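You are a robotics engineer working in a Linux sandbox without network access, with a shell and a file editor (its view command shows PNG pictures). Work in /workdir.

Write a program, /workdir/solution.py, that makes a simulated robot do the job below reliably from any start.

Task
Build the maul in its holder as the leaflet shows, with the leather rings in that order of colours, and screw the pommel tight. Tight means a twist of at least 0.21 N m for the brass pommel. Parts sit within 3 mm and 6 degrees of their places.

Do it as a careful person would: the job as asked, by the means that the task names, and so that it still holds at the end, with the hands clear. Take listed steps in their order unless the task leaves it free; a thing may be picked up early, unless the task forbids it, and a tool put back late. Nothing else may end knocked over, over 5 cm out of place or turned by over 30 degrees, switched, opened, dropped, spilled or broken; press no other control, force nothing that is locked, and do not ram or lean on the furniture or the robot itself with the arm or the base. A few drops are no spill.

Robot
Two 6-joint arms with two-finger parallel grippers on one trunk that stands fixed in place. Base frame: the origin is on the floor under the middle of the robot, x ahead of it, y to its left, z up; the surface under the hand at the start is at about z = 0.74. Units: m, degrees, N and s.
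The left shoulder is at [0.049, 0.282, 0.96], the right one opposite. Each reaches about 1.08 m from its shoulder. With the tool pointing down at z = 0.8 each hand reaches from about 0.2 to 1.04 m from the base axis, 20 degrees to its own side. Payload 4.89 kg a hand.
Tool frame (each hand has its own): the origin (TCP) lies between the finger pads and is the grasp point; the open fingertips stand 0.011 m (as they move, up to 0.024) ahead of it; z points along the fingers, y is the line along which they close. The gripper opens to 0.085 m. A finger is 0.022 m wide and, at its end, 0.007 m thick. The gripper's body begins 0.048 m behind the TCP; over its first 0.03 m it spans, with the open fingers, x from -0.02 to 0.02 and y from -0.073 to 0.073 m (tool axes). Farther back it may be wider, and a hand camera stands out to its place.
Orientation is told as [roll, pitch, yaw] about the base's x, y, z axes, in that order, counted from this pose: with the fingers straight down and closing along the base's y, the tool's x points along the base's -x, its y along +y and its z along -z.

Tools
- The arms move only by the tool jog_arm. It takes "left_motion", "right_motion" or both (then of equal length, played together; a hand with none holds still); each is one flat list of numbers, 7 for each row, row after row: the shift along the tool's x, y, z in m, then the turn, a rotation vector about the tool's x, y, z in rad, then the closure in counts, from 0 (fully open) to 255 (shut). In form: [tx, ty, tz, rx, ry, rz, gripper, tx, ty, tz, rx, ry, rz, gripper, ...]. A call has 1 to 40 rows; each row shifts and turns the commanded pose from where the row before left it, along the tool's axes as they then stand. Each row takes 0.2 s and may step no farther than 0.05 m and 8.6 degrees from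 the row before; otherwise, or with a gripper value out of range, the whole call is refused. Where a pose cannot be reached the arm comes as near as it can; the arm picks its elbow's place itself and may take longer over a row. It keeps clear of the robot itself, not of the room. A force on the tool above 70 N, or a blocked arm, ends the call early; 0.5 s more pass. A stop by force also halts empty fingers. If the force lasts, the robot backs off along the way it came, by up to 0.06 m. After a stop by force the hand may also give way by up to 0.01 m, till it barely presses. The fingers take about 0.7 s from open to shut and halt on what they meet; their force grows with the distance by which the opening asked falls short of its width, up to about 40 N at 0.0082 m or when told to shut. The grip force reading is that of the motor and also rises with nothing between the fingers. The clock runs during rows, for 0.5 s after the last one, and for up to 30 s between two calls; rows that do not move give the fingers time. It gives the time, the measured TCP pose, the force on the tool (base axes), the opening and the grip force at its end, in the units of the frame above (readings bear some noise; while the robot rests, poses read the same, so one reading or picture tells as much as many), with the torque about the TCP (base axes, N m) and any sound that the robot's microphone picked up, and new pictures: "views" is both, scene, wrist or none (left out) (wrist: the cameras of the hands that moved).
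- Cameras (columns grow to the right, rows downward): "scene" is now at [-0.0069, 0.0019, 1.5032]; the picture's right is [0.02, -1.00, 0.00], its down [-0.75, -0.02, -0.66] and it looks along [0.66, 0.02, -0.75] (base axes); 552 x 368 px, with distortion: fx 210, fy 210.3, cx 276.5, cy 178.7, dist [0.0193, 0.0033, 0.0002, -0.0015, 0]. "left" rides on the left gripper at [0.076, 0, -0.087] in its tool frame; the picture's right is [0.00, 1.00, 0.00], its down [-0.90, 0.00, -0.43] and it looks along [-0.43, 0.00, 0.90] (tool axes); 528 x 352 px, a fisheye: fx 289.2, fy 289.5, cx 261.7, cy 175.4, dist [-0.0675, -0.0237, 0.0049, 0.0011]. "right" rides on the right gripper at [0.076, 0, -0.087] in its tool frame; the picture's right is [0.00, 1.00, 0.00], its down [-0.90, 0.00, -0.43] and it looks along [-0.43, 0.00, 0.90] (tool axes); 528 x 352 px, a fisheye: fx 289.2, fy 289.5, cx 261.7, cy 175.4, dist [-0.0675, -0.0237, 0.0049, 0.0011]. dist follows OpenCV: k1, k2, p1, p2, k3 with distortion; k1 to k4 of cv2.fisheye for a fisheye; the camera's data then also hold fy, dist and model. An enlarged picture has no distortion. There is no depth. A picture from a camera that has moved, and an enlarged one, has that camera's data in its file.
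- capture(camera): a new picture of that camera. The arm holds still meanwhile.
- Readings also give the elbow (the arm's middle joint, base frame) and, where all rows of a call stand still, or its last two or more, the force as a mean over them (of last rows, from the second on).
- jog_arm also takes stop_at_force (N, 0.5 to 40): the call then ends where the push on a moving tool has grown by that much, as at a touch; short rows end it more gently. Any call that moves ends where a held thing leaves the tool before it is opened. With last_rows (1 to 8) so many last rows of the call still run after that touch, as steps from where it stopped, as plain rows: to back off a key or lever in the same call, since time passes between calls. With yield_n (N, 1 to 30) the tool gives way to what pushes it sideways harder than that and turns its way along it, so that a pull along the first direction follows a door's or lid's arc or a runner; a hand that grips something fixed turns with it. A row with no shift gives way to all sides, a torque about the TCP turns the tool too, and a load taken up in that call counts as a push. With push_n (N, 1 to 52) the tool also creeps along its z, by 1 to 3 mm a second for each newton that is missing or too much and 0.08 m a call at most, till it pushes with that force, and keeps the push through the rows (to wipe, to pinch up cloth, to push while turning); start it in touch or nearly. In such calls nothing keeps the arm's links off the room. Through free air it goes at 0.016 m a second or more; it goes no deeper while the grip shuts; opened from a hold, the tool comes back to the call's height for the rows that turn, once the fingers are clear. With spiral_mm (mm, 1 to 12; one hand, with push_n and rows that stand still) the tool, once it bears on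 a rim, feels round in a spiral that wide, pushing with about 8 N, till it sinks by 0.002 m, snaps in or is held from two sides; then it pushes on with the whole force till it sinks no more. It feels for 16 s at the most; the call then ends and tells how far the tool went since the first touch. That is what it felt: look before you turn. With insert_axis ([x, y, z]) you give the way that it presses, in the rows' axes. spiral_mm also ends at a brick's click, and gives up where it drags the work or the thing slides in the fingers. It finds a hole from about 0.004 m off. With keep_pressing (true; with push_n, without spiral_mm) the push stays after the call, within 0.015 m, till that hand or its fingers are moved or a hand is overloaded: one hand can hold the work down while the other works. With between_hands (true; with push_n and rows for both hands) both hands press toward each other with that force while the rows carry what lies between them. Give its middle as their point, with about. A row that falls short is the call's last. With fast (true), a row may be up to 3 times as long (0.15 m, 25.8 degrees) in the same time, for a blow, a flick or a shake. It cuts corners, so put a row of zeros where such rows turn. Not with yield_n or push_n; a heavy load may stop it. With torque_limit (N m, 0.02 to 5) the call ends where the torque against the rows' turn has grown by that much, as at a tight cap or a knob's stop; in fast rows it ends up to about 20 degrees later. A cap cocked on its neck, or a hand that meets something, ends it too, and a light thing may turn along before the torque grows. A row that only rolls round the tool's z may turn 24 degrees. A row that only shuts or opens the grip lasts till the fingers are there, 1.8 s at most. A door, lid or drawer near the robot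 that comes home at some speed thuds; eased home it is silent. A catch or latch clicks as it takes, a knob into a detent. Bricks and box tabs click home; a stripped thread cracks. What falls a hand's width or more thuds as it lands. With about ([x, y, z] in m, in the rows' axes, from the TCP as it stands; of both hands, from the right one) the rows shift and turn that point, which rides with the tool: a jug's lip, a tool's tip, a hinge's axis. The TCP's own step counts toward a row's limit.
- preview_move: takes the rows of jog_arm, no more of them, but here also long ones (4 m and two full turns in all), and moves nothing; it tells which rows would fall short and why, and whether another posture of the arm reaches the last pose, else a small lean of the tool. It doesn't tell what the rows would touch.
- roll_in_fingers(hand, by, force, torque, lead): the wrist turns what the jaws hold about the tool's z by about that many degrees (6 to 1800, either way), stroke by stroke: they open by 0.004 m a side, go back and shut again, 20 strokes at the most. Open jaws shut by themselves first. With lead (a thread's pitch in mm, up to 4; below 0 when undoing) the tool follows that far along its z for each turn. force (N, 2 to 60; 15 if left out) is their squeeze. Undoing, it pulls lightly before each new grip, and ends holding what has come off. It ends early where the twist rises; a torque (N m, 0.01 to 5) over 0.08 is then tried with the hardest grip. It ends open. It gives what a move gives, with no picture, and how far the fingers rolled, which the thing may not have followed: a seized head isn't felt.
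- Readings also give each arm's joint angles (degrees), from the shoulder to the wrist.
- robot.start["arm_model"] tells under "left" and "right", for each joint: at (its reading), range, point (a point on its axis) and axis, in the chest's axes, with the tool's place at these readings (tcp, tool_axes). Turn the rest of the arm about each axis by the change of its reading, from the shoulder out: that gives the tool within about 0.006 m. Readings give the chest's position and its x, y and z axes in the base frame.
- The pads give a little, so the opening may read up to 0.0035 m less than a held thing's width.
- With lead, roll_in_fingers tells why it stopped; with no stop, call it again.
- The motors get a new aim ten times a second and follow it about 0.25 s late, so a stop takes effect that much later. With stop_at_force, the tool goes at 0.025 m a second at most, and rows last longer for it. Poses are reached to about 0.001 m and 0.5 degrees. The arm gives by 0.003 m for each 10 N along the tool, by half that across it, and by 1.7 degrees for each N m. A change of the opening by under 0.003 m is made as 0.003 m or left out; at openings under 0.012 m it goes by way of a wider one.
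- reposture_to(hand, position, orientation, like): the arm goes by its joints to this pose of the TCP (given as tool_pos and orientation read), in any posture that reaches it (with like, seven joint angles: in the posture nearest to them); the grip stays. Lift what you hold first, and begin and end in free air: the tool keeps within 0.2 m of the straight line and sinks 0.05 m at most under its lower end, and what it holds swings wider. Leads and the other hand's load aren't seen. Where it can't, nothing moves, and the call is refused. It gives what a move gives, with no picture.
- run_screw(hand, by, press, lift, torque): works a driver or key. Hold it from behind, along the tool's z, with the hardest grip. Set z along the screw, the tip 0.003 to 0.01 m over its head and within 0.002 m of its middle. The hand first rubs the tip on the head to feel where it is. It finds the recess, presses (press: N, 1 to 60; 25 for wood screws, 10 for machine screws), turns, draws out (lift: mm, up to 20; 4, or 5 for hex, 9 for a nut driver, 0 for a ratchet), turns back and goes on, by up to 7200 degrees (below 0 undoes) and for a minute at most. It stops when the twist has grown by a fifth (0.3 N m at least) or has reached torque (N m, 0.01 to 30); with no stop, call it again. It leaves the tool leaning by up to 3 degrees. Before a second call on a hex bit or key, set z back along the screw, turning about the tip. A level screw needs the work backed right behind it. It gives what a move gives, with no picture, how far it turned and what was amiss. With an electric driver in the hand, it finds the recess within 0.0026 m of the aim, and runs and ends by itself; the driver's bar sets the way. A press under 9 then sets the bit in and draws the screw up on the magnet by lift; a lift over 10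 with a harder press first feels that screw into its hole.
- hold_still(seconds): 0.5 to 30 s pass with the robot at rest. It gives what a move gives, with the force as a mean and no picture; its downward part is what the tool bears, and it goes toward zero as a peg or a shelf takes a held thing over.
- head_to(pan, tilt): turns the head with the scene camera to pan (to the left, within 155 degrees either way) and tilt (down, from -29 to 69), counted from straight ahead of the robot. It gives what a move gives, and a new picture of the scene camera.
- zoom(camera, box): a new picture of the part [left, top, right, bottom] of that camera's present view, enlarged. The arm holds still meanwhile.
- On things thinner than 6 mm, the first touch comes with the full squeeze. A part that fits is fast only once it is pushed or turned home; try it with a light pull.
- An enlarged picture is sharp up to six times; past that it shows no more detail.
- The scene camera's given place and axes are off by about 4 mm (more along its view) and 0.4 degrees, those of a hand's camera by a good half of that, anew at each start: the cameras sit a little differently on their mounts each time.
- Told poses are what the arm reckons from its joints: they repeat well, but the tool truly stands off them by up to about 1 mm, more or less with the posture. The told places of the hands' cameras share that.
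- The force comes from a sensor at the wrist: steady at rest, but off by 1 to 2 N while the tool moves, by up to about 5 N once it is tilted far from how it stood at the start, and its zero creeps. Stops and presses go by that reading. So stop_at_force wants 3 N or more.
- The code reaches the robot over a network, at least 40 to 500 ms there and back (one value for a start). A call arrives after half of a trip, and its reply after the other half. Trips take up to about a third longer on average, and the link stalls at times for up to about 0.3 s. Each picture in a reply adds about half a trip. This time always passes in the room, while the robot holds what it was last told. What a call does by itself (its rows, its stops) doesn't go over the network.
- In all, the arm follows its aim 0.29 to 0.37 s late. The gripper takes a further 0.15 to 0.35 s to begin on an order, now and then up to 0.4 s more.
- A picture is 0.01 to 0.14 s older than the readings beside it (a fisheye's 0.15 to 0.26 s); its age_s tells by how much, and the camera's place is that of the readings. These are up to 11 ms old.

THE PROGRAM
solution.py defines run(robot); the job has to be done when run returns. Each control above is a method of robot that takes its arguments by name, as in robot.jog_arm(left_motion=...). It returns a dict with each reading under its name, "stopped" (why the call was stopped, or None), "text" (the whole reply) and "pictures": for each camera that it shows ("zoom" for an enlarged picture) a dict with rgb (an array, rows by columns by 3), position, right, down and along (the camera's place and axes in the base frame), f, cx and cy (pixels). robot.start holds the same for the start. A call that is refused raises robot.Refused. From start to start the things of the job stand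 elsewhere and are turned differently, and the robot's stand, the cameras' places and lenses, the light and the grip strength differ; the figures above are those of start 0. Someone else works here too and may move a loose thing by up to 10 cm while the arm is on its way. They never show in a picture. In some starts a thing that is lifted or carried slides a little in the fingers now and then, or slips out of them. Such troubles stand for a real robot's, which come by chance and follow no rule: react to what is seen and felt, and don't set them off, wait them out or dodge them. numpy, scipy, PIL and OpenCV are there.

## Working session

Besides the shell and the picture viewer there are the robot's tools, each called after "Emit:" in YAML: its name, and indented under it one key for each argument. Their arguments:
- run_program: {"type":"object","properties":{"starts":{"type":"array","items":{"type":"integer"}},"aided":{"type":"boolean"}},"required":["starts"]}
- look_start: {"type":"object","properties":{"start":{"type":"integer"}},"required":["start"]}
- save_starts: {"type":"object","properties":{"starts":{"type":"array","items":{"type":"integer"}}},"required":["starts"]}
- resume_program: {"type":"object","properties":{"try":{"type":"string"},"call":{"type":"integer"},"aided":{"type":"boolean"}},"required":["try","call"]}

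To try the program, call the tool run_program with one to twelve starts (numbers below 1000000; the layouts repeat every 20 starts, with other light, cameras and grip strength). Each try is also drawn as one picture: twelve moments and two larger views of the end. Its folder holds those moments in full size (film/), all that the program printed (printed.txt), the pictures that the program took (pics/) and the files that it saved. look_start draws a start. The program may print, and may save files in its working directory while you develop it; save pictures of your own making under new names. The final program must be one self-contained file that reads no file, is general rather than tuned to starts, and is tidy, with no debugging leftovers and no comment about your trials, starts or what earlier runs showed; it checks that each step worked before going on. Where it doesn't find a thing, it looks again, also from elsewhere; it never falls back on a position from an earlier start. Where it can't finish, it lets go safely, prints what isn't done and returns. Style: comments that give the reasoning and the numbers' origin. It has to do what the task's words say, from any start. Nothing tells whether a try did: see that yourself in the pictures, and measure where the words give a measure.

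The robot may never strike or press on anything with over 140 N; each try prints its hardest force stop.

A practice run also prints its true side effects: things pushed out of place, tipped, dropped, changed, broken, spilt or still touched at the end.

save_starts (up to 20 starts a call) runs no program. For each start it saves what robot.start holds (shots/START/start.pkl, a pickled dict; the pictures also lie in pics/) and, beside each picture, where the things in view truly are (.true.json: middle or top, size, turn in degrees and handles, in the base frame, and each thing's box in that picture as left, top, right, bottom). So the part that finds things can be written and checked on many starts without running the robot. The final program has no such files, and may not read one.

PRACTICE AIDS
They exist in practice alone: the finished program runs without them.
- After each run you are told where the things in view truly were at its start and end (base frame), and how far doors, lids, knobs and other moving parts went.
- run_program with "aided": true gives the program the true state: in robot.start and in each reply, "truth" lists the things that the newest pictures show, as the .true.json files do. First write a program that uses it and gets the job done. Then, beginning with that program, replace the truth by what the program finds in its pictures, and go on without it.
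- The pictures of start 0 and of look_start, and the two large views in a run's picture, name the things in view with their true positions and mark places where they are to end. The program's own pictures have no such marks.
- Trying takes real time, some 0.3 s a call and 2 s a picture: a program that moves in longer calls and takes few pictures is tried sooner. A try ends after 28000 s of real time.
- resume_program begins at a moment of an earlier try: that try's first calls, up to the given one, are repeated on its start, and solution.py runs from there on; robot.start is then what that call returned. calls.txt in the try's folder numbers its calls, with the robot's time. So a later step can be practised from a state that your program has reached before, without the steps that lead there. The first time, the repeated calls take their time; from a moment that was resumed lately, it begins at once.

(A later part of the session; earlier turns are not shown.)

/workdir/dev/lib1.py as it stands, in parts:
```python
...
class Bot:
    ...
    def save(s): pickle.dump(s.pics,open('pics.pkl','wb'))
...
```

View /workdir/runs/042_start42/film.png

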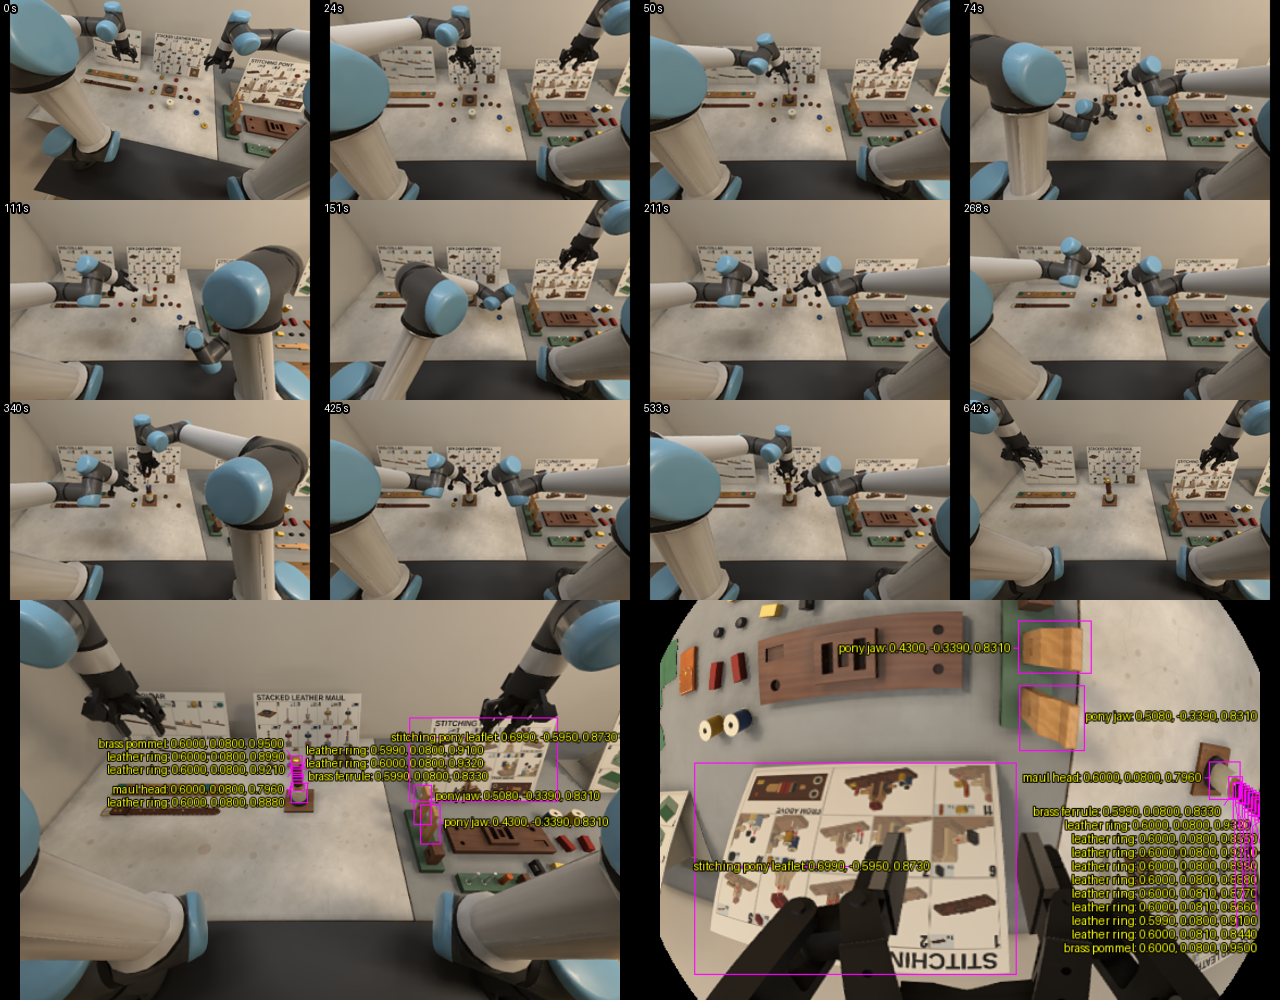

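```bash
cd /workdir && for s in 42 44; do echo == $s; tail -75 runs/042_start$s/calls.txt | head -48 | awk '{printf "%s:%s:%s  ", $1,$2,$4} END{print ""}'; ls runs/042_start$s/pics/*.png | tail -14 | xargs -n1 basename | tr '\n' ' '; echo; done; ls runs/042_start42; grep -n "def thread" -A62 solution.py; grep -n "POMMEL_DROP\b\|^PITCH\|^WRIST_END" solution.py | head
```

```text
== 42
166:463.4:jog_arm  167:463.8:zoom  168:466.8:jog_arm  169:468.4:jog_arm  170:472.3:jog_arm  171:472.6:zoom  172:473.2:zoom  173:477.0:jog_arm  174:477.3:zoom  175:480.5:jog_arm  176:485.4:jog_arm  177:488.2:jog_arm  178:493.2:jog_arm  179:498.2:jog_arm  180:500.8:jog_arm  181:505.4:jog_arm  182:510.6:jog_arm  183:513.2:jog_arm  184:519.4:jog_arm  185:524.5:jog_arm  186:527.1:jog_arm  187:532.6:jog_arm  188:537.5:jog_arm  189:540.2:jog_arm  190:545.2:jog_arm  191:550.5:jog_arm  192:553.2:jog_arm  193:558.6:jog_arm  194:563.6:jog_arm  195:566.3:jog_arm  196:567.9:jog_arm  197:568.2:zoom  198:569.6:jog_arm  199:569.9:zoom  200:572.5:jog_arm  201:579.6:jog_arm  202:579.9:zoom  203:580.4:zoom  204:583.8:jog_arm  205:587.0:jog_arm  206:589.7:jog_arm  207:590.1:zoom  208:591.6:jog_arm  209:591.9:zoom  210:594.8:jog_arm  211:597.1:jog_arm  212:598.5:jog_arm  213:599.9:jog_arm  
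196_zoom.png 197_zoom.png 202_zoom.png 204_zoom.png 208_zoom.png 209_zoom.png 212_zoom.png 238_zoom.png 240_zoom.png 243_zoom.png 244_zoom.png 248_zoom.png 250_zoom.png 281_zoom.png 
== 44
150:351.5:zoom  151:353.6:jog_arm  152:354.9:jog_arm  153:359.5:jog_arm  154:359.6:zoom  155:359.7:zoom  156:365.3:jog_arm  157:368.6:jog_arm  158:371.5:jog_arm  159:371.5:zoom  160:376.4:jog_arm  161:376.4:zoom  162:378.3:jog_arm  163:379.6:jog_arm  164:383.8:jog_arm  165:385.8:jog_arm  166:385.9:zoom  167:386.1:zoom  168:390.2:jog_arm  169:390.3:zoom  170:393.5:jog_arm  171:398.2:jog_arm  172:400.7:jog_arm  173:405.4:jog_arm  174:410.1:jog_arm  175:412.6:jog_arm  176:417.3:jog_arm  177:421.9:jog_arm  178:424.3:jog_arm  179:429.1:jog_arm  180:433.6:jog_arm  181:436.0:jog_arm  182:440.8:jog_arm  183:445.7:jog_arm  184:448.1:jog_arm  185:454.1:jog_arm  186:458.8:jog_arm  187:461.3:jog_arm  188:466.0:jog_arm  189:466.1:zoom  190:470.9:jog_arm  191:473.3:jog_arm  192:474.3:jog_arm  193:474.4:zoom  194:476.8:jog_arm  195:476.9:zoom  196:477.0:zoom  197:481.8:jog_arm  
186_zoom.png 187_zoom.png 192_zoom.png 194_zoom.png 200_zoom.png 201_zoom.png 203_zoom.png 226_zoom.png 230_zoom.png 232_zoom.png 233_zoom.png 238_zoom.png 240_zoom.png 261_zoom.png 
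calls.txt
film
film.png
pics
printed.txt
solution.py
1304:    def thread(self, arm):
1305-        """Lead the load down the rod as far as the hand can go; tells whether it was felt to meet its seat."""
1306-        kind = arm.load.kind
1307-        self.travel(arm, arm.pose_for(self.tip + Z * ABOVE_TIP, station_yaw(arm)))
1308-        self.over_seat = True
1309-        self.watch(self.other(arm))
1310-        depth = POMMEL_DROP if kind == "pommel" else self.tip[2] - self.bench.seat(self.step)[2]
1311-        for _ in range(4):
1312-            meet = self.line_up(arm)
1313-            deepest = min(depth + 0.003, arm.free_length())
1314-            legs = [(meet + Z * 0.012, 0.02), (meet + Z * 0.003, 0.02), (meet - Z * 0.005, 0.0012),
1315-                    (meet - Z * max(0.005, deepest - 0.006), 0.04), (meet - Z * deepest, 0.0012)]
1316-            stopped = arm.feel(legs)
1317-            if stopped and arm.holds() and 0.006 < meet[2] - arm.position[2] < deepest - 0.008:     # it only rubbed
1318-                stopped = arm.feel([(np.array([*arm.position[:2], meet[2] - deepest]), 0.003)], 12.0)
1319-            if not arm.holds():
1320-                raise Trouble(f"the {NAME[kind]} slipped from the fingers")
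1321-            sunk = meet[2] - arm.position[2]
1322-            if sunk > min(0.55 * depth, 0.006):
1323-                return bool(stopped) and abs(sunk - depth) < 0.0025
1324-            arm.follow([raised(arm.pose, sunk + ABOVE_TIP)])
1325-        raise Trouble(f"the {NAME[kind]} would not go on the rod")
1326-
1327-    def find_on_rod(self, arm, step, reach):
1328-        """How far above its seat the hand's camera finds the part of a step; None if it does not find it."""
1329-        kind, place = ORDER[step], self.bench.seat(step) + Z * (reach - 0.004)
1330-        shape, hidden = SHAPE[kind], self.arms[0].fingers() + self.arms[1].fingers()
1331-        if kind == "rod":
1332-            shape, place = rod_end(0.03), place + Z * ROD_LENGTH
1333-        elif kind != "pommel":
1334-            hidden.append(place + lathe((0.013, SIZE[kind][1]), (0.013, self.tip[2] - place[2])))
1335-        view = arm.look(place + np.vstack([shape.body * [1.4, 1.4, 1] + Z * z for z in (-reach, reach)]))
1336-        across = view.across(place)
1337-        fit = locate(view, shape, place, np.eye(3), [(across, 0.004), (Z, reach), (np.cross(across, Z), 0.001)],
1338-                     hidden=hidden)
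1339-        return fit.place[2] - place[2] + reach - 0.004 if fit.support > 0.5 else None
1340-
1341-    def is_on_rod(self, first, reach=0.004):
1342-        """Whether the part of this step is seen at its seat, by one hand or else by the other."""
1343-        for arm in (first, self.other(first)):
1344-            self.watch(arm)
1345-            if self.find_on_rod(arm, self.step, reach) is not None:
1346-                return True
1347-        return False
1348-
1349-    # -- The pommel
1350-    def pommel_gap(self, arm):
1351-        """The gap between the pommel and its seat, as the watching hand sees it; good to about 1 mm."""
1352-        gap = self.find_on_rod(arm, self.step, 0.009)
1353-        if gap is None:
1354-            raise Trouble("the pommel is not to be seen on the rod")
1355-        return gap
1356-
1357-    def retake_pommel(self, arm):
1358-        """Grip the pommel again where it stands on the rod."""
1359-        self.watch(self.other(arm))
1360-        pommel = Part("pommel", self.bench.seat(self.step) + Z * self.pommel_gap(self.other(arm)), np.eye(3))
1361-        pose = grip_pose(pommel, station_yaw(arm), 0.0)
1362-        self.travel(arm, raised(pose, LIFT), spread("pommel"))
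1363-        if arm.feel([(pose[:3], 0.004)]):
1364-            raise Trouble("the fingers met something beside the pommel")
1365-        arm.jog([], grip_width("pommel") - 0.006)
1366-        arm.note_load(pommel)
27:PITCH = 1.5                                   # mm, of the M10 thread
984:POMMEL_DROP = 0.004                   # the pommel's thread begins this far up its bore
986:WRIST_END = 165.0                     # the last joint's stops are at 175 degrees
1310:        depth = POMMEL_DROP if kind == "pommel" else self.tip[2] - self.bench.seat(self.step)[2]
1373:        if gap > self.tip[2] - self.bench.seat(self.step)[2] - POMMEL_DROP / 3:
```

```bash
cd /workdir && grep -n "    def roll" -A32 solution.py; ls dev | head -80
```

```text
618:    def roll(self, degrees, pitch=0.0, **options):
619-        """Turn about the tool's z, following a thread of this pitch (mm); such a row may turn 24 degrees."""
620-        n, sink = int(abs(degrees) / 23) + 1, pitch / 1000 * degrees / 360
621-        self.aim, self.aim_axes = self.aim + self.aim_axes[:, 2] * sink, self.aim_axes @ turn(Z, degrees)
622-        return self.jog([[0, 0, sink / n, 0, 0, np.radians(degrees / n)]] * n, **options)
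623-
624-    def look(self, points):
625-        """An enlarged picture of these points by the hand's camera, with its place corrected."""
626-        self.camera.position = self.position + self.axes @ self.mount[0]
627-        self.camera.axes = self.mount[1] @ self.axes.T
628-        view = self.link.zoom(self.name, self.camera, points, 88)      # 528 / 6: sharp up to six times
629-        view.position = view.position + self.camera_error @ view.axes
630-        return view
631-
632-    def fingers(self):
633-        """The two fingers, pads and links, as solids that hide things in a picture."""
634-        width, tip = self.opening, fingertip(self.opening)
635-        solids = []
636-        for side in (1, -1):
637-            inner = side * width / 2
638-            solids += [block((-0.012, 0.012), (inner, inner + side * 0.008), (tip + 0.001, tip - 0.04)),
639-                       block((-0.009, 0.009), (inner, inner + side * 0.015), (tip - 0.005, tip - 0.04)),
640-                       block((-0.018, 0.018), (inner, inner + side * 0.035), (tip - 0.036, -0.09))]
641-        return [self.position + solid @ self.axes.T for solid in solids]
642-
643-    def calibrate(self):
644-        """Find the camera's true place from where it sees the finger pads, until two openings agree on it."""
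645-        agreed = False
646-        for width in (0.03, 0.055, 0.04, 0.065, 0.02, 0.045):      # a narrow one first: it is fitted more surely
647-            self.jog([], width)
648-            corners = block((-0.02, 0.02), (-width / 2 - 0.014, width / 2 + 0.014), (-0.012, 0.03))
649-            view = self.look(self.position + corners @ self.axes.T)
650-            sight, level = unit(self.position + self.axes[:, 2] * 0.015 - view.position), self.axes[:, 1]
base.py
cal.pkl
cal1.py
cal2.py
cal3.py
calf.pkl
dbg.py
drop.py
e1.py
e2.py
e3.py
e4.py
e5.py
e6.py
e7.py
e8.py
ed.py
final_035.py
final_039.py
fit0.py
geo.py
k1.py
l1.py
lib0.py
lib1.py
mkdrop.sh
mont.py
p1.py
p2.py
p3.py
r1.py
r2.py
r3.py
r4.py
r5.py
r6.py
refit.py
s1.py
s2.py
s3.py
s4.py
s5.py
s6.py
s7.py
slides.py
src_v1
src_v2
src_v3
src_v4
topple.py
tw_head.py
```

```bash
cd /workdir && python3 - <<'E'
from PIL import Image, ImageDraw
rows=[('42',['212','238','240','243','244','248','250','281']),('44',['203','226','230','232','233','238','240','261'])]
W,H=330,220
im=Image.new('RGB',(W*4,H*4))
k=0
for s,ns in rows:
    for n in ns:
        p=Image.open(f'runs/042_start{s}/pics/{n}_zoom.png').convert('RGB').resize((W,H))
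        ImageDraw.Draw(p).text((4,4),f'{s}:{n}',fill=(255,255,0))
        im.paste(p,((k%4)*W,(k//4)*H));k+=1
im.save('/tmp/pm.png')
E
```

```text
(no output)
```

View /tmp/pm.png

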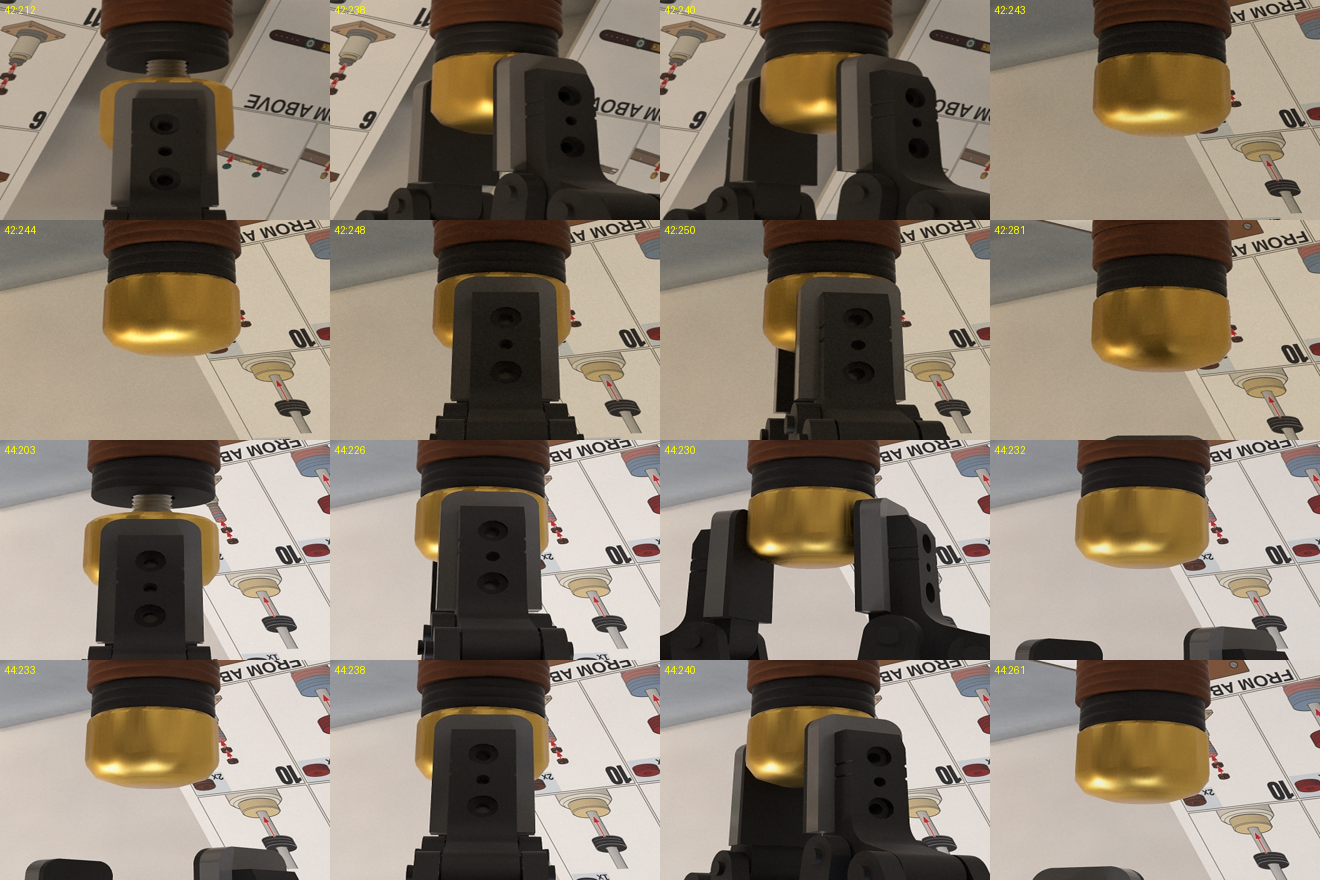

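```bash
cd /workdir && grep -n "def line_up" -A48 solution.py; grep -n "def set_rod" -A50 solution.py; cat dev/dbg.py | head -60; cat mk.sh
```

```text
1294:    def line_up(self, arm):
1295-        """Hold the load upright over the rod; gives the hand's place at which the two would meet."""
1296-        for _ in range(4):
1297-            offset = self.compare(arm)
1298-            upright = arm.pose_for(arm.carried.place + offset + Z * ABOVE_TIP, station_yaw(arm))
1299-            if np.hypot(*offset[:2]) < 0.005 and abs(upright[4] - arm.pose[4]) < 2.0:
1300-                return arm.position + offset
1301-            arm.follow([upright])
1302-        raise Trouble(f"the {NAME[arm.load.kind]} could not be lined up with the rod")
1303-
1304-    def thread(self, arm):
1305-        """Lead the load down the rod as far as the hand can go; tells whether it was felt to meet its seat."""
1306-        kind = arm.load.kind
1307-        self.travel(arm, arm.pose_for(self.tip + Z * ABOVE_TIP, station_yaw(arm)))
1308-        self.over_seat = True
1309-        self.watch(self.other(arm))
1310-        depth = POMMEL_DROP if kind == "pommel" else self.tip[2] - self.bench.seat(self.step)[2]
1311-        for _ in range(4):
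1312-            meet = self.line_up(arm)
1313-            deepest = min(depth + 0.003, arm.free_length())
1314-            legs = [(meet + Z * 0.012, 0.02), (meet + Z * 0.003, 0.02), (meet - Z * 0.005, 0.0012),
1315-                    (meet - Z * max(0.005, deepest - 0.006), 0.04), (meet - Z * deepest, 0.0012)]
1316-            stopped = arm.feel(legs)
1317-            if stopped and arm.holds() and 0.006 < meet[2] - arm.position[2] < deepest - 0.008:     # it only rubbed
1318-                stopped = arm.feel([(np.array([*arm.position[:2], meet[2] - deepest]), 0.003)], 12.0)
1319-            if not arm.holds():
1320-                raise Trouble(f"the {NAME[kind]} slipped from the fingers")
1321-            sunk = meet[2] - arm.position[2]
1322-            if sunk > min(0.55 * depth, 0.006):
1323-                return bool(stopped) and abs(sunk - depth) < 0.0025
1324-            arm.follow([raised(arm.pose, sunk + ABOVE_TIP)])
1325-        raise Trouble(f"the {NAME[kind]} would not go on the rod")
1326-
1327-    def find_on_rod(self, arm, step, reach):
1328-        """How far above its seat the hand's camera finds the part of a step; None if it does not find it."""
1329-        kind, place = ORDER[step], self.bench.seat(step) + Z * (reach - 0.004)
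1330-        shape, hidden = SHAPE[kind], self.arms[0].fingers() + self.arms[1].fingers()
1331-        if kind == "rod":
1332-            shape, place = rod_end(0.03), place + Z * ROD_LENGTH
1333-        elif kind != "pommel":
1334-            hidden.append(place + lathe((0.013, SIZE[kind][1]), (0.013, self.tip[2] - place[2])))
1335-        view = arm.look(place + np.vstack([shape.body * [1.4, 1.4, 1] + Z * z for z in (-reach, reach)]))
1336-        across = view.across(place)
1337-        fit = locate(view, shape, place, np.eye(3), [(across, 0.004), (Z, reach), (np.cross(across, Z), 0.001)],
1338-                     hidden=hidden)
1339-        return fit.place[2] - place[2] + reach - 0.004 if fit.support > 0.5 else None
1340-
1341-    def is_on_rod(self, first, reach=0.004):
1342-        """Whether the part of this step is seen at its seat, by one hand or else by the other."""
1225:    def set_rod(self, arm):
1226-        holder = self.bench.holder
1227-        # A hexagon fits every 60 degrees: take the turn that is nearest to the hand's usual one.
1228-        twist = yaw_of((holder.axes @ arm.carried.axes.T)[:, 0]) + arm.pose[3]
1229-        yaw = station_yaw(arm) + (twist - station_yaw(arm) + 30) % 60 - 30
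1230-        above = holder.place + Z * (SOCKET_DEPTH + 0.008)
1231-        self.travel(arm, arm.pose_for(above + Z * 0.015, yaw))
1232-        self.over_seat = True
1233-        for _ in range(8):
1234-            view = arm.look(holder.place + lathe((SOCKET_WIDTH + 0.012, 0), (SOCKET_WIDTH, 0.04)))
1235-            rod = arm.carried
1236-            foot = locate(view, FOOT, rod.place, rod.axes,
1237-                          [(view.across(rod.place), 0.006), (Z, 0.04), (heading(yaw), 0.012)], [(Z, 6)], arm.fingers())
1238-            if not arm.holds() or foot.support < 0.55:
1239-                raise Trouble("the rod's foot is not to be seen under the hand")
1240-            # The shaft runs from the foot through the grip, which shows whether it has swung in the fingers.
1241-            along = unit(rod.place + rod.axes[:, 2] * (ROD_LENGTH - 0.045) - foot.place)
1242-            rod = Part("rod", foot.place, turn(np.cross(foot.axes[:, 2], along), np.degrees(1)) @ foot.axes)
1243-            arm.note_load(rod)
1244-            if rod.place[2] < above[2] - 0.004:        # it has slid down in the fingers
1245-                arm.follow([raised(arm.pose, above[2] - rod.place[2])])
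1246-                continue
1247-            socket = locate(view, Shape(SHAPE["holder"].body), holder.place, holder.axes,
1248-                            [(X, 0.004), (Y, 0.004)], hidden=rod.solids(0.002) + arm.fingers())
1249-            if socket.support < 0.55:
1250-                raise Trouble("the socket is not to be seen round the rod's foot")
1251-            # The socket's 0.4 mm a side lets the foot turn by 2 degrees, and takes up a lean of one.
1252-            miss = (yaw_of((holder.axes @ rod.axes.T)[:, 0]) + 30) % 60 - 30
1253-            if span(rod.place, socket.place) > 0.003 or abs(miss) > 0.6 or np.hypot(*along[:2]) > np.radians(1):
1254-                arm.follow([arm.pose_for(socket.place * [1, 1, 0] + above * Z, arm.pose[3] + miss)])
1255-                continue
1256-            floor = arm.position + socket.place - rod.place
1257-            arm.feel([(floor + Z * (SOCKET_DEPTH + 0.003), 0.01), (floor - Z * 0.003, 0.0012)], 4.0)
1258-            if arm.position[2] - floor[2] < SOCKET_DEPTH / 2:
1259-                return self.let_go(arm)
1260-            arm.follow([raised(arm.pose, 0.01)])
1261-        raise Trouble("the rod's foot would not go into the socket")
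1262-
1263-    # -- Parts on the rod
1264-    def compare(self, arm):
1265-        """Where the rod's tip is, counted from the middle of the load's underside.
1266-
1267-        Each hand's camera tells the offset across its line of sight; the other hand's also
1268-        tells the height, and whether the load has tipped between the pads.
1269-        """
1270-        kind, other = arm.load.kind, self.other(arm)
1271-        fingers = arm.fingers() + other.fingers()
1272-        bare = min(0.025, self.tip[2] - self.bench.seat(self.step)[2] - 0.002)
1273-        directions, offsets, heights = [], [], []
1274-        for camera in (other, arm):
1275-            part = arm.carried
# ======== development only ========
import pickle, os, time, builtins, traceback
np.set_printoptions(precision=2, suppress=True, linewidth=200)
def log(*a):
    with open('log.txt','a') as f: builtins.print(*a,file=f)
def print(*a):
    builtins.print(*a); log('>>',*a)
_locate = locate; _N=[0]; _QUIET=[False]
def _name(shape):
    for k,v in SHAPE.items():
        if v is shape: return k
    return 'pads' if shape.body is None else 'other'
def overlay(view, shape, fit, hidden, place=None, axes=None):
    im=np.ascontiguousarray(view.rgb[...,::-1]).copy()
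    for p,a,col in ((place,axes,(255,0,255)),(fit.place,fit.axes,(0,255,0))):
        if p is None: continue
        pts,_=edge_points(view,shape,p,a,hidden)
        for u in view.project(p+pts@a.T)[::(4 if col[0] else 1)]: cv2.circle(im,tuple(int(round(x*8)) for x in u),7,col,-1,shift=3)
    return im
def locate(view, shape, place, axes, shifts, turns=(), hidden=()):
    fit=_locate(view, shape, place, axes, shifts, turns, hidden)
    if not _QUIET[0]:
        _N[0]+=1; n=_name(shape)
        log(f'   fit{_N[0]:03d} {n} sup {fit.support:.2f} at',fit.place*1000,'d',(fit.place-place)*1000,'rot',Rotation.from_matrix(fit.axes@axes.T).as_rotvec(degrees=True))
        cv2.imwrite(f'fit{_N[0]:03d}_{n}.jpg',overlay(view,shape,fit,hidden,place,axes),[cv2.IMWRITE_JPEG_QUALITY,85])
        v=dict(view.__dict__); v.pop('image'); v['rgb']=cv2.imencode('.png',v['rgb'])[1]
        with open('fits.pkl','ab') as f: pickle.dump((_N[0],n,v,{k:(v if k!='stem' or v is None else dict(v.__dict__)) for k,v in shape.__dict__.items()},place,axes,shifts,turns,list(hidden),dict(fit.__dict__)),f)
    return fit
_sightings=sightings
def sightings(view,*a,**k):
    _QUIET[0]=True
    try: r=_sightings(view,*a,**k)
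    finally: _QUIET[0]=False
    log('   seen',' '.join(f'{p.kind}({p.place[0]*1000:.0f},{p.place[1]*1000:.0f}){p.support:.2f}' for p in r))
    return r
_call=Link.call; _C=[0]
def _logged(self, tool, **kw):
    r=_call(self, tool, **kw); _C[0]+=1
    if tool not in('zoom','capture'):
        h='left' if 'left_motion' in kw or kw.get('hand')=='left' else 'right'
        extra={k:v for k,v in kw.items() if 'motion' not in k}
        known=('time_s','left','right','chest','head pan','truth')
        more=[l for l in r['text'].split('\n') if not l.startswith(known) and l!=r['stopped']]
        log(f"#{_C[0]} {r.get('time_s')} {tool[:4]} {h[0]}",np.array(r[h+'_tool_pos'])*1000,r[h+'_orientation'],'F',r.get(h+'_mean force',r[h+'_wrist_force']),'T',r[h+'_ft_torque'],'w',r[h+'_grip_width'],r[h+'_finger_force'],extra or '',(r['stopped'] or '').split('; the commanded')[0].replace('the force on the tool changed by as much as was asked','FORCE'),more or '')
    return r
Link.call=_logged
def _wrap(cls,name):
    f=getattr(cls,name)
    def g(self,*a,**k):
        log(f'-- {name}',*[getattr(x,'name',None) or getattr(x,'kind',None) or x for x in a if isinstance(x,(str,Arm,Part))])
        return f(self,*a,**k)
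    setattr(cls,name,g)
for _n in ('survey','find_holder','take','set_down','set_rod','thread','is_on_rod','run_down','tighten','retake_pommel'):
    if hasattr(Job,_n): _wrap(Job,_n)
_run=run
def run(robot):
    try: _run(robot)
    except Exception:
        log(traceback.format_exc()); raise
#!/bin/sh
cd /workdir; cat src/[a-z]_*.py "$@" > solution.py; python3 -c "import ast;ast.parse(open('/workdir/solution.py').read())"
```

```bash
cd /workdir && for s in 47 45; do echo == $s; head -80 runs/042_start$s/calls.txt | awk '{printf "%s:%s:%s ", $1,$2,$4} END{print ""}' | sed 's/jog_arm/j/g'; ls runs/042_start$s/pics/*.png | head -60 | xargs -n1 basename | sed 's/.png//' | tr '\n' ' '; echo; done
```

```text
== 47
1:2.9:j 2:5.3:j 3:5.6:zoom 4:8.4:j 5:8.7:zoom 6:10.9:j 7:13.1:j 8:13.4:zoom 9:15.8:j 10:16.1:zoom 11:18.5:j 12:18.8:zoom 13:20.4:head_to 14:20.9:zoom 15:21.7:zoom 16:27.0:j 17:27.4:zoom 18:32.2:j 19:32.5:zoom 20:32.9:zoom 21:34.9:zoom 22:40.0:j 23:40.3:zoom 24:46.1:j 25:46.4:zoom 26:49.5:j 27:51.1:j 28:54.6:j 29:54.9:zoom 30:60.0:j 31:62.8:j 32:66.9:j 33:67.2:zoom 34:70.5:j 35:70.8:zoom 36:76.0:j 37:76.3:zoom 38:79.4:j 39:81.0:j 40:84.3:j 41:88.4:j 42:92.4:j 43:92.7:zoom 44:97.2:j 45:103.8:j 46:106.2:j 47:109.2:j 48:109.5:zoom 49:109.9:zoom 50:113.8:j 51:116.7:j 52:117.0:zoom 53:117.4:zoom 54:119.0:zoom 55:124.7:j 56:125.0:zoom 57:130.2:j 58:130.5:zoom 59:133.5:j 60:135.1:j 61:139.5:j 62:142.9:j 63:143.1:zoom 64:148.0:j 65:154.8:j 66:157.4:j 67:157.8:zoom 68:160.9:j 69:161.2:zoom 70:165.0:j 71:168.1:j 72:168.4:zoom 73:168.8:zoom 74:170.3:zoom 75:176.0:j 76:176.3:zoom 77:181.5:j 78:181.8:zoom 79:184.9:j 80:186.4:j 
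000_left 000_right 000_scene 004_zoom 006_zoom 010_zoom 012_zoom 015_zoom 016_scene 017_zoom 018_zoom 021_zoom 024_zoom 025_zoom 026_zoom 029_zoom 032_zoom 037_zoom 043_zoom 045_zoom 048_zoom 056_zoom 062_zoom 064_zoom 068_zoom 069_zoom 070_zoom 073_zoom 075_zoom 082_zoom 087_zoom 089_zoom 093_zoom 094_zoom 095_zoom 098_zoom 100_zoom 106_zoom 107_zoom 112_zoom 115_zoom 119_zoom 120_zoom 124_zoom 126_zoom 129_zoom 132_zoom 134_zoom 140_zoom 141_zoom 146_zoom 148_zoom 154_zoom 155_zoom 160_zoom 162_zoom 168_zoom 169_zoom 174_zoom 176_zoom 
== 45
1:2.6:j 2:4.6:j 3:4.7:zoom 4:6.7:j 5:6.9:zoom 6:9.5:j 7:11.5:j 8:11.7:zoom 9:13.9:j 10:14.1:zoom 11:15.5:head_to 12:15.7:zoom 13:16.3:zoom 14:20.9:j 15:21.0:zoom 16:24.9:j 17:25.1:zoom 18:25.3:zoom 19:27.0:zoom 20:32.9:j 21:33.0:zoom 22:36.0:j 23:40.7:j 24:40.8:zoom 25:43.7:j 26:49.0:j 27:49.2:zoom 28:54.6:j 29:54.8:zoom 30:57.4:j 31:58.8:j 32:61.3:j 33:61.4:zoom 34:62.7:j 35:62.9:zoom 36:64.2:j 37:64.4:zoom 38:65.7:j 39:65.8:zoom 40:67.2:j 41:67.3:zoom 42:68.6:j 43:68.8:zoom 44:70.1:j 45:70.2:zoom 46:71.5:j 47:71.7:zoom 48:76.0:j 49:77.3:j 50:79.3:j 51:84.1:j 52:84.2:zoom 53:87.2:j 54:87.3:zoom 55:90.2:j 56:93.4:j 57:93.6:zoom 58:93.8:zoom 59:95.4:zoom 60:101.0:j 61:101.2:zoom 62:106.8:j 63:106.9:zoom 64:109.5:j 65:110.9:j 66:115.2:j 67:115.3:zoom 68:120.4:j 69:122.8:j 70:126.0:j 71:126.2:zoom 72:129.4:j 73:129.6:zoom 74:163.3:j 75:163.4:zoom 76:165.1:j 77:170.7:j 78:170.8:zoom 79:199.7:j 80:203.4:j 
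000_left 000_right 000_scene 003_zoom 006_zoom 009_zoom 012_zoom 013_scene 014_zoom 015_zoom 018_zoom 020_zoom 021_zoom 022_zoom 026_zoom 030_zoom 034_zoom 037_zoom 042_zoom 044_zoom 046_zoom 048_zoom 051_zoom 053_zoom 055_zoom 057_zoom 064_zoom 066_zoom 070_zoom 071_zoom 072_zoom 076_zoom 079_zoom 084_zoom 089_zoom 092_zoom 095_zoom 098_zoom 102_zoom 103_zoom 104_zoom 106_zoom 109_zoom 115_zoom 116_zoom 121_zoom 124_zoom 128_zoom 129_zoom 135_zoom 138_zoom 143_zoom 144_zoom 149_zoom 151_zoom 156_zoom 157_zoom 162_zoom 164_zoom 169_zoom 
```

```bash
cd /workdir && sed -n 1263,1293p solution.py; python3 - <<'E'
from PIL import Image, ImageDraw
rows=[('47',['062','064','068','087','089','093','112','115']),('45',['037','042','044','046','048','051','055','057'])]
W,H=330,220
im=Image.new('RGB',(W*4,H*4))
k=0
for s,ns in rows:
    for n in ns:
        p=Image.open(f'runs/042_start{s}/pics/{n}_zoom.png').convert('RGB').resize((W,H))
        ImageDraw.Draw(p).text((4,4),f'{s}:{n}',fill=(255,0,0))
        im.paste(p,((k%4)*W,(k//4)*H));k+=1
im.save('/tmp/pm.png')
E
```

```text
    # -- Parts on the rod
    def compare(self, arm):
        """Where the rod's tip is, counted from the middle of the load's underside.

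        Each hand's camera tells the offset across its line of sight; the other hand's also
        tells the height, and whether the load has tipped between the pads.
        """
        kind, other = arm.load.kind, self.other(arm)
        fingers = arm.fingers() + other.fingers()
        bare = min(0.025, self.tip[2] - self.bench.seat(self.step)[2] - 0.002)
        directions, offsets, heights = [], [], []
        for camera in (other, arm):
            part = arm.carried
            view = camera.look(np.vstack([*part.solids(0.008), self.tip + circle(0.02, -bare - 0.003)]))
            across = view.across(self.tip)
            depth = np.cross(across, Z)
            reach = 0.01 if camera is other else 0.005
            held = locate(view, SHAPE[kind], part.place, part.axes, [(across, reach), (Z, reach), (depth, 0.002)],
                          [(depth, 12)] if camera is other else (), fingers)
            part = Part(kind, held.place - depth * ((held.place - part.place) @ depth), held.axes)
            # The tip's height is searched over less than half a pitch, or a crest of the thread may pass for it.
            end = locate(view, rod_end(bare), self.tip, np.eye(3), [(across, 0.007), (Z, 0.0006), (depth, 0.001)],
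                         hidden=fingers + part.solids())
            if not arm.holds() or held.support < 0.45 or end.support < 0.45:
                raise Trouble(f"the {NAME[kind]} and the rod's tip were not both seen by the {camera.name} camera")
            arm.note_load(part)
            directions.append(across[:2])
            offsets.append((end.place - held.place) @ across)
            heights.append(end.place[2] - held.place[2])
        return np.array([*np.linalg.solve(directions, offsets), heights[0]])
```

View /tmp/pm.png

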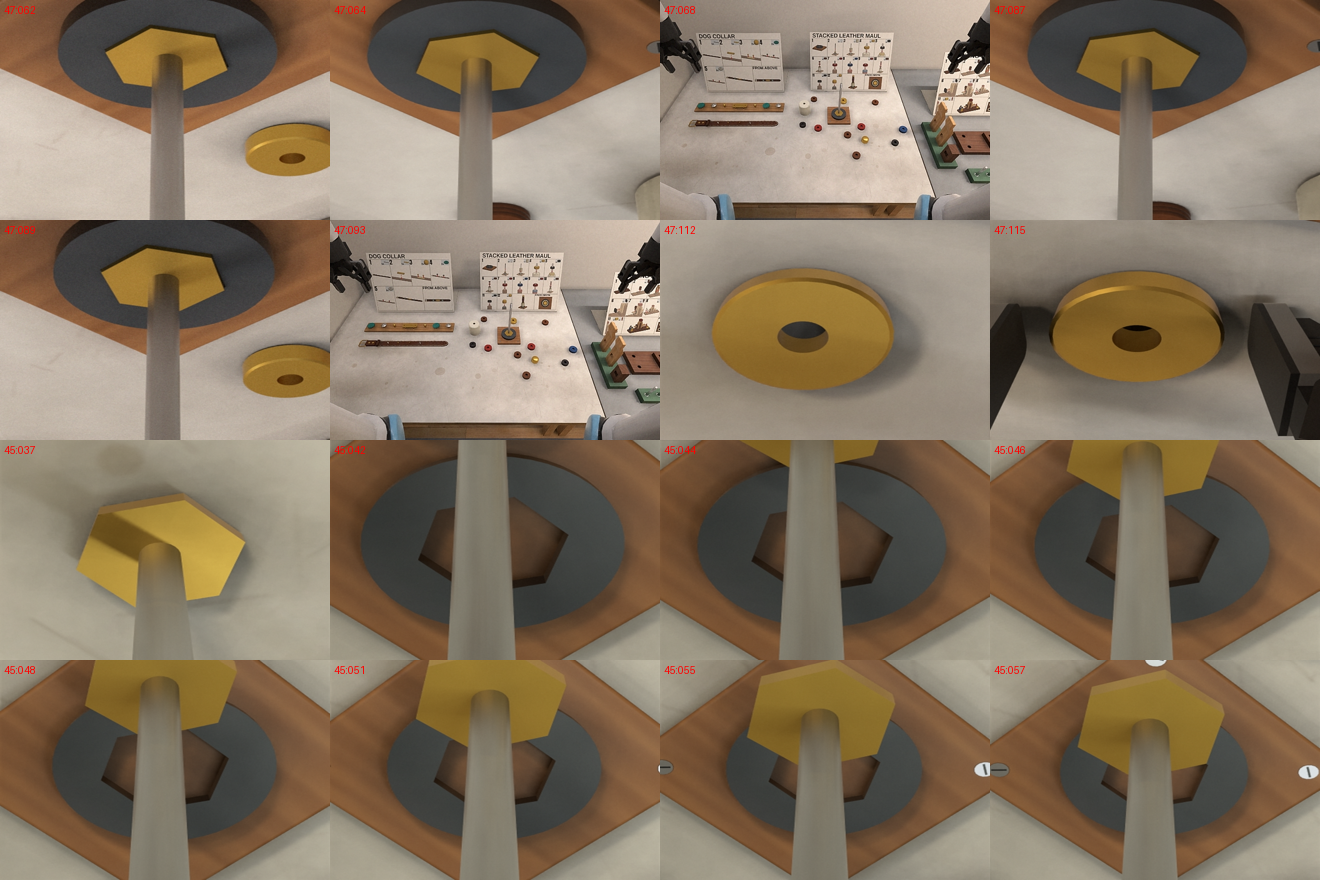

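```bash
cd /workdir && cp solution.py dev/final_042.py && ./mk.sh dev/dbg.py && echo ok
```

```text
ok
```

Emit:
run_program:
  starts: [45,47]

```text
start 45: the program ran to its end; ended at 730 s after 294 calls; force stops 0; side effects: none; picture: runs/043_start45/film.png
truly, at the start (base frame, m): core rod middle [0.457, -0.082, 0.84], turned -151.0 degrees; maul head middle [0.365, 0.201, 0.771], turned 30.0 degrees; brass ferrule middle [0.721, -0.164, 0.746], turned -128.0 degrees; leather ring middle [0.722, 0.037, 0.745], turned -18.0 degrees; leather ring middle [0.694, 0.103, 0.745], turned 121.0 degrees; leather ring middle [0.439, 0.012, 0.745], turned 11.0 degrees; leather ring middle [0.582, 0.273, 0.745], turned 13.0 degrees; leather ring middle [0.721, -0.247, 0.745], turned -119.0 degrees; leather ring middle [0.616, 0.146, 0.745], turned 160.0 degrees; leather ring middle [0.491, -0.161, 0.745], turned -69.0 degrees; leather ring middle [0.626, -0.216, 0.745], turned 61.0 degrees; leather ring middle [0.554, -0.113, 0.745], turned -15.0 degrees; brass pommel middle [0.494, 0.004, 0.752], turned 11.0 degrees; silver concho middle [0.655, 0.332, 0.762], turned 90.0 degrees; pony jaw middle [0.508, -0.389, 0.831], turned -90.0 degrees; leather rosette middle [0.655, 0.394, 0.759], turned -90.0 degrees
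truly, at the end (base frame, m): core rod middle [0.6, 0.03, 0.852], turned -152.0 degrees; maul head middle [0.6, 0.03, 0.796], turned 70.0 degrees; brass ferrule middle [0.6, 0.03, 0.833], turned -45.0 degrees; leather ring middle [0.6, 0.03, 0.932], turned -11.0 degrees; leather ring middle [0.6, 0.03, 0.91], turned 45.0 degrees; leather ring middle [0.6, 0.03, 0.855], turned -6.0 degrees; leather ring middle [0.6, 0.03, 0.877], turned -9.0 degrees; leather ring middle [0.6, 0.03, 0.888], turned -153.0 degrees; leather ring middle [0.6, 0.03, 0.899], turned 147.0 degrees; leather ring middle [0.6, 0.03, 0.866], turned 1.0 degrees; leather ring middle [0.6, 0.03, 0.921], turned 19.0 degrees; leather ring middle [0.6, 0.03, 0.844], turned 78.0 degrees; brass pommel middle [0.6, 0.03, 0.95], turned -32.0 degrees; pony jaw middle [0.508, -0.389, 0.831], turned -90.0 degrees; pony jaw middle [0.43, -0.389, 0.831], turned -90.0 degrees; spacer block middle [0.352, -0.395, 0.793], turned -90.0 degrees
Step 4, black ring: the black ring is no longer where it was seen.
Step 8, blue ring: the right arm fell short: stopped in row 14 (right hand): the held thing left the tool; the commanded pose is now the measured one.
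The pommel took a twist of 0.35 N m.
The maul is built and its pommel is tight.

start 47: the program ran to its end; ended at 626 s after 242 calls; force stops 0; side effects: none; picture: runs/043_start47/film.png
truly, at the start (base frame, m): core rod middle [0.685, -0.199, 0.84], turned 62.0 degrees; maul head middle [0.678, 0.096, 0.771], turned -78.0 degrees; brass ferrule middle [0.753, -0.098, 0.746], turned 3.0 degrees; leather ring middle [0.489, -0.312, 0.745], turned 61.0 degrees; leather ring middle [0.765, 0.056, 0.745], turned 89.0 degrees; leather ring middle [0.424, -0.135, 0.745], turned -69.0 degrees; leather ring middle [0.571, 0.03, 0.745], turned 178.0 degrees; leather ring middle [0.563, -0.366, 0.745], turned -159.0 degrees; leather ring middle [0.579, -0.174, 0.745], turned -97.0 degrees; leather ring middle [0.531, -0.105, 0.745], turned 69.0 degrees; leather ring middle [0.742, -0.265, 0.745], turned 144.0 degrees; leather ring middle [0.59, 0.103, 0.745], turned -149.0 degrees; brass pommel middle [0.502, -0.181, 0.752], turned 113.0 degrees; pony jaw middle [0.558, -0.489, 0.831], turned -90.0 degrees; pony jaw middle [0.48, -0.489, 0.831], turned -90.0 degrees; spacer block middle [0.402, -0.495, 0.793], turned -90.0 degrees
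truly, at the end (base frame, m): core rod middle [0.65, -0.07, 0.852], turned 88.0 degrees; maul head middle [0.65, -0.07, 0.796], turned -81.0 degrees; brass ferrule middle [0.65, -0.07, 0.833], turned 26.0 degrees; leather ring middle [0.65, -0.07, 0.932], turned 94.0 degrees; leather ring middle [0.65, -0.07, 0.866], turned 84.0 degrees; leather ring middle [0.65, -0.07, 0.855], turned -74.0 degrees; leather ring middle [0.65, -0.07, 0.877], turned 174.0 degrees; leather ring middle [0.65, -0.07, 0.888], turned -150.0 degrees; leather ring middle [0.65, -0.07, 0.899], turned -28.0 degrees; leather ring middle [0.65, -0.07, 0.91], turned 61.0 degrees; leather ring middle [0.65, -0.07, 0.921], turned -135.0 degrees; leather ring middle [0.65, -0.07, 0.844], turned -154.0 degrees; brass pommel middle [0.65, -0.07, 0.95], turned 88.0 degrees; pony jaw middle [0.558, -0.489, 0.831], turned -90.0 degrees; pony jaw middle [0.48, -0.489, 0.831], turned -90.0 degrees; spacer block middle [0.402, -0.495, 0.793], turned -90.0 degrees
Step 9, red ring: the right arm fell short: stopped in row 13 (right hand): the held thing left the tool; the commanded pose is now the measured one.
The pommel took a twist of 0.42 N m.
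The maul is built and its pommel is tight.
```

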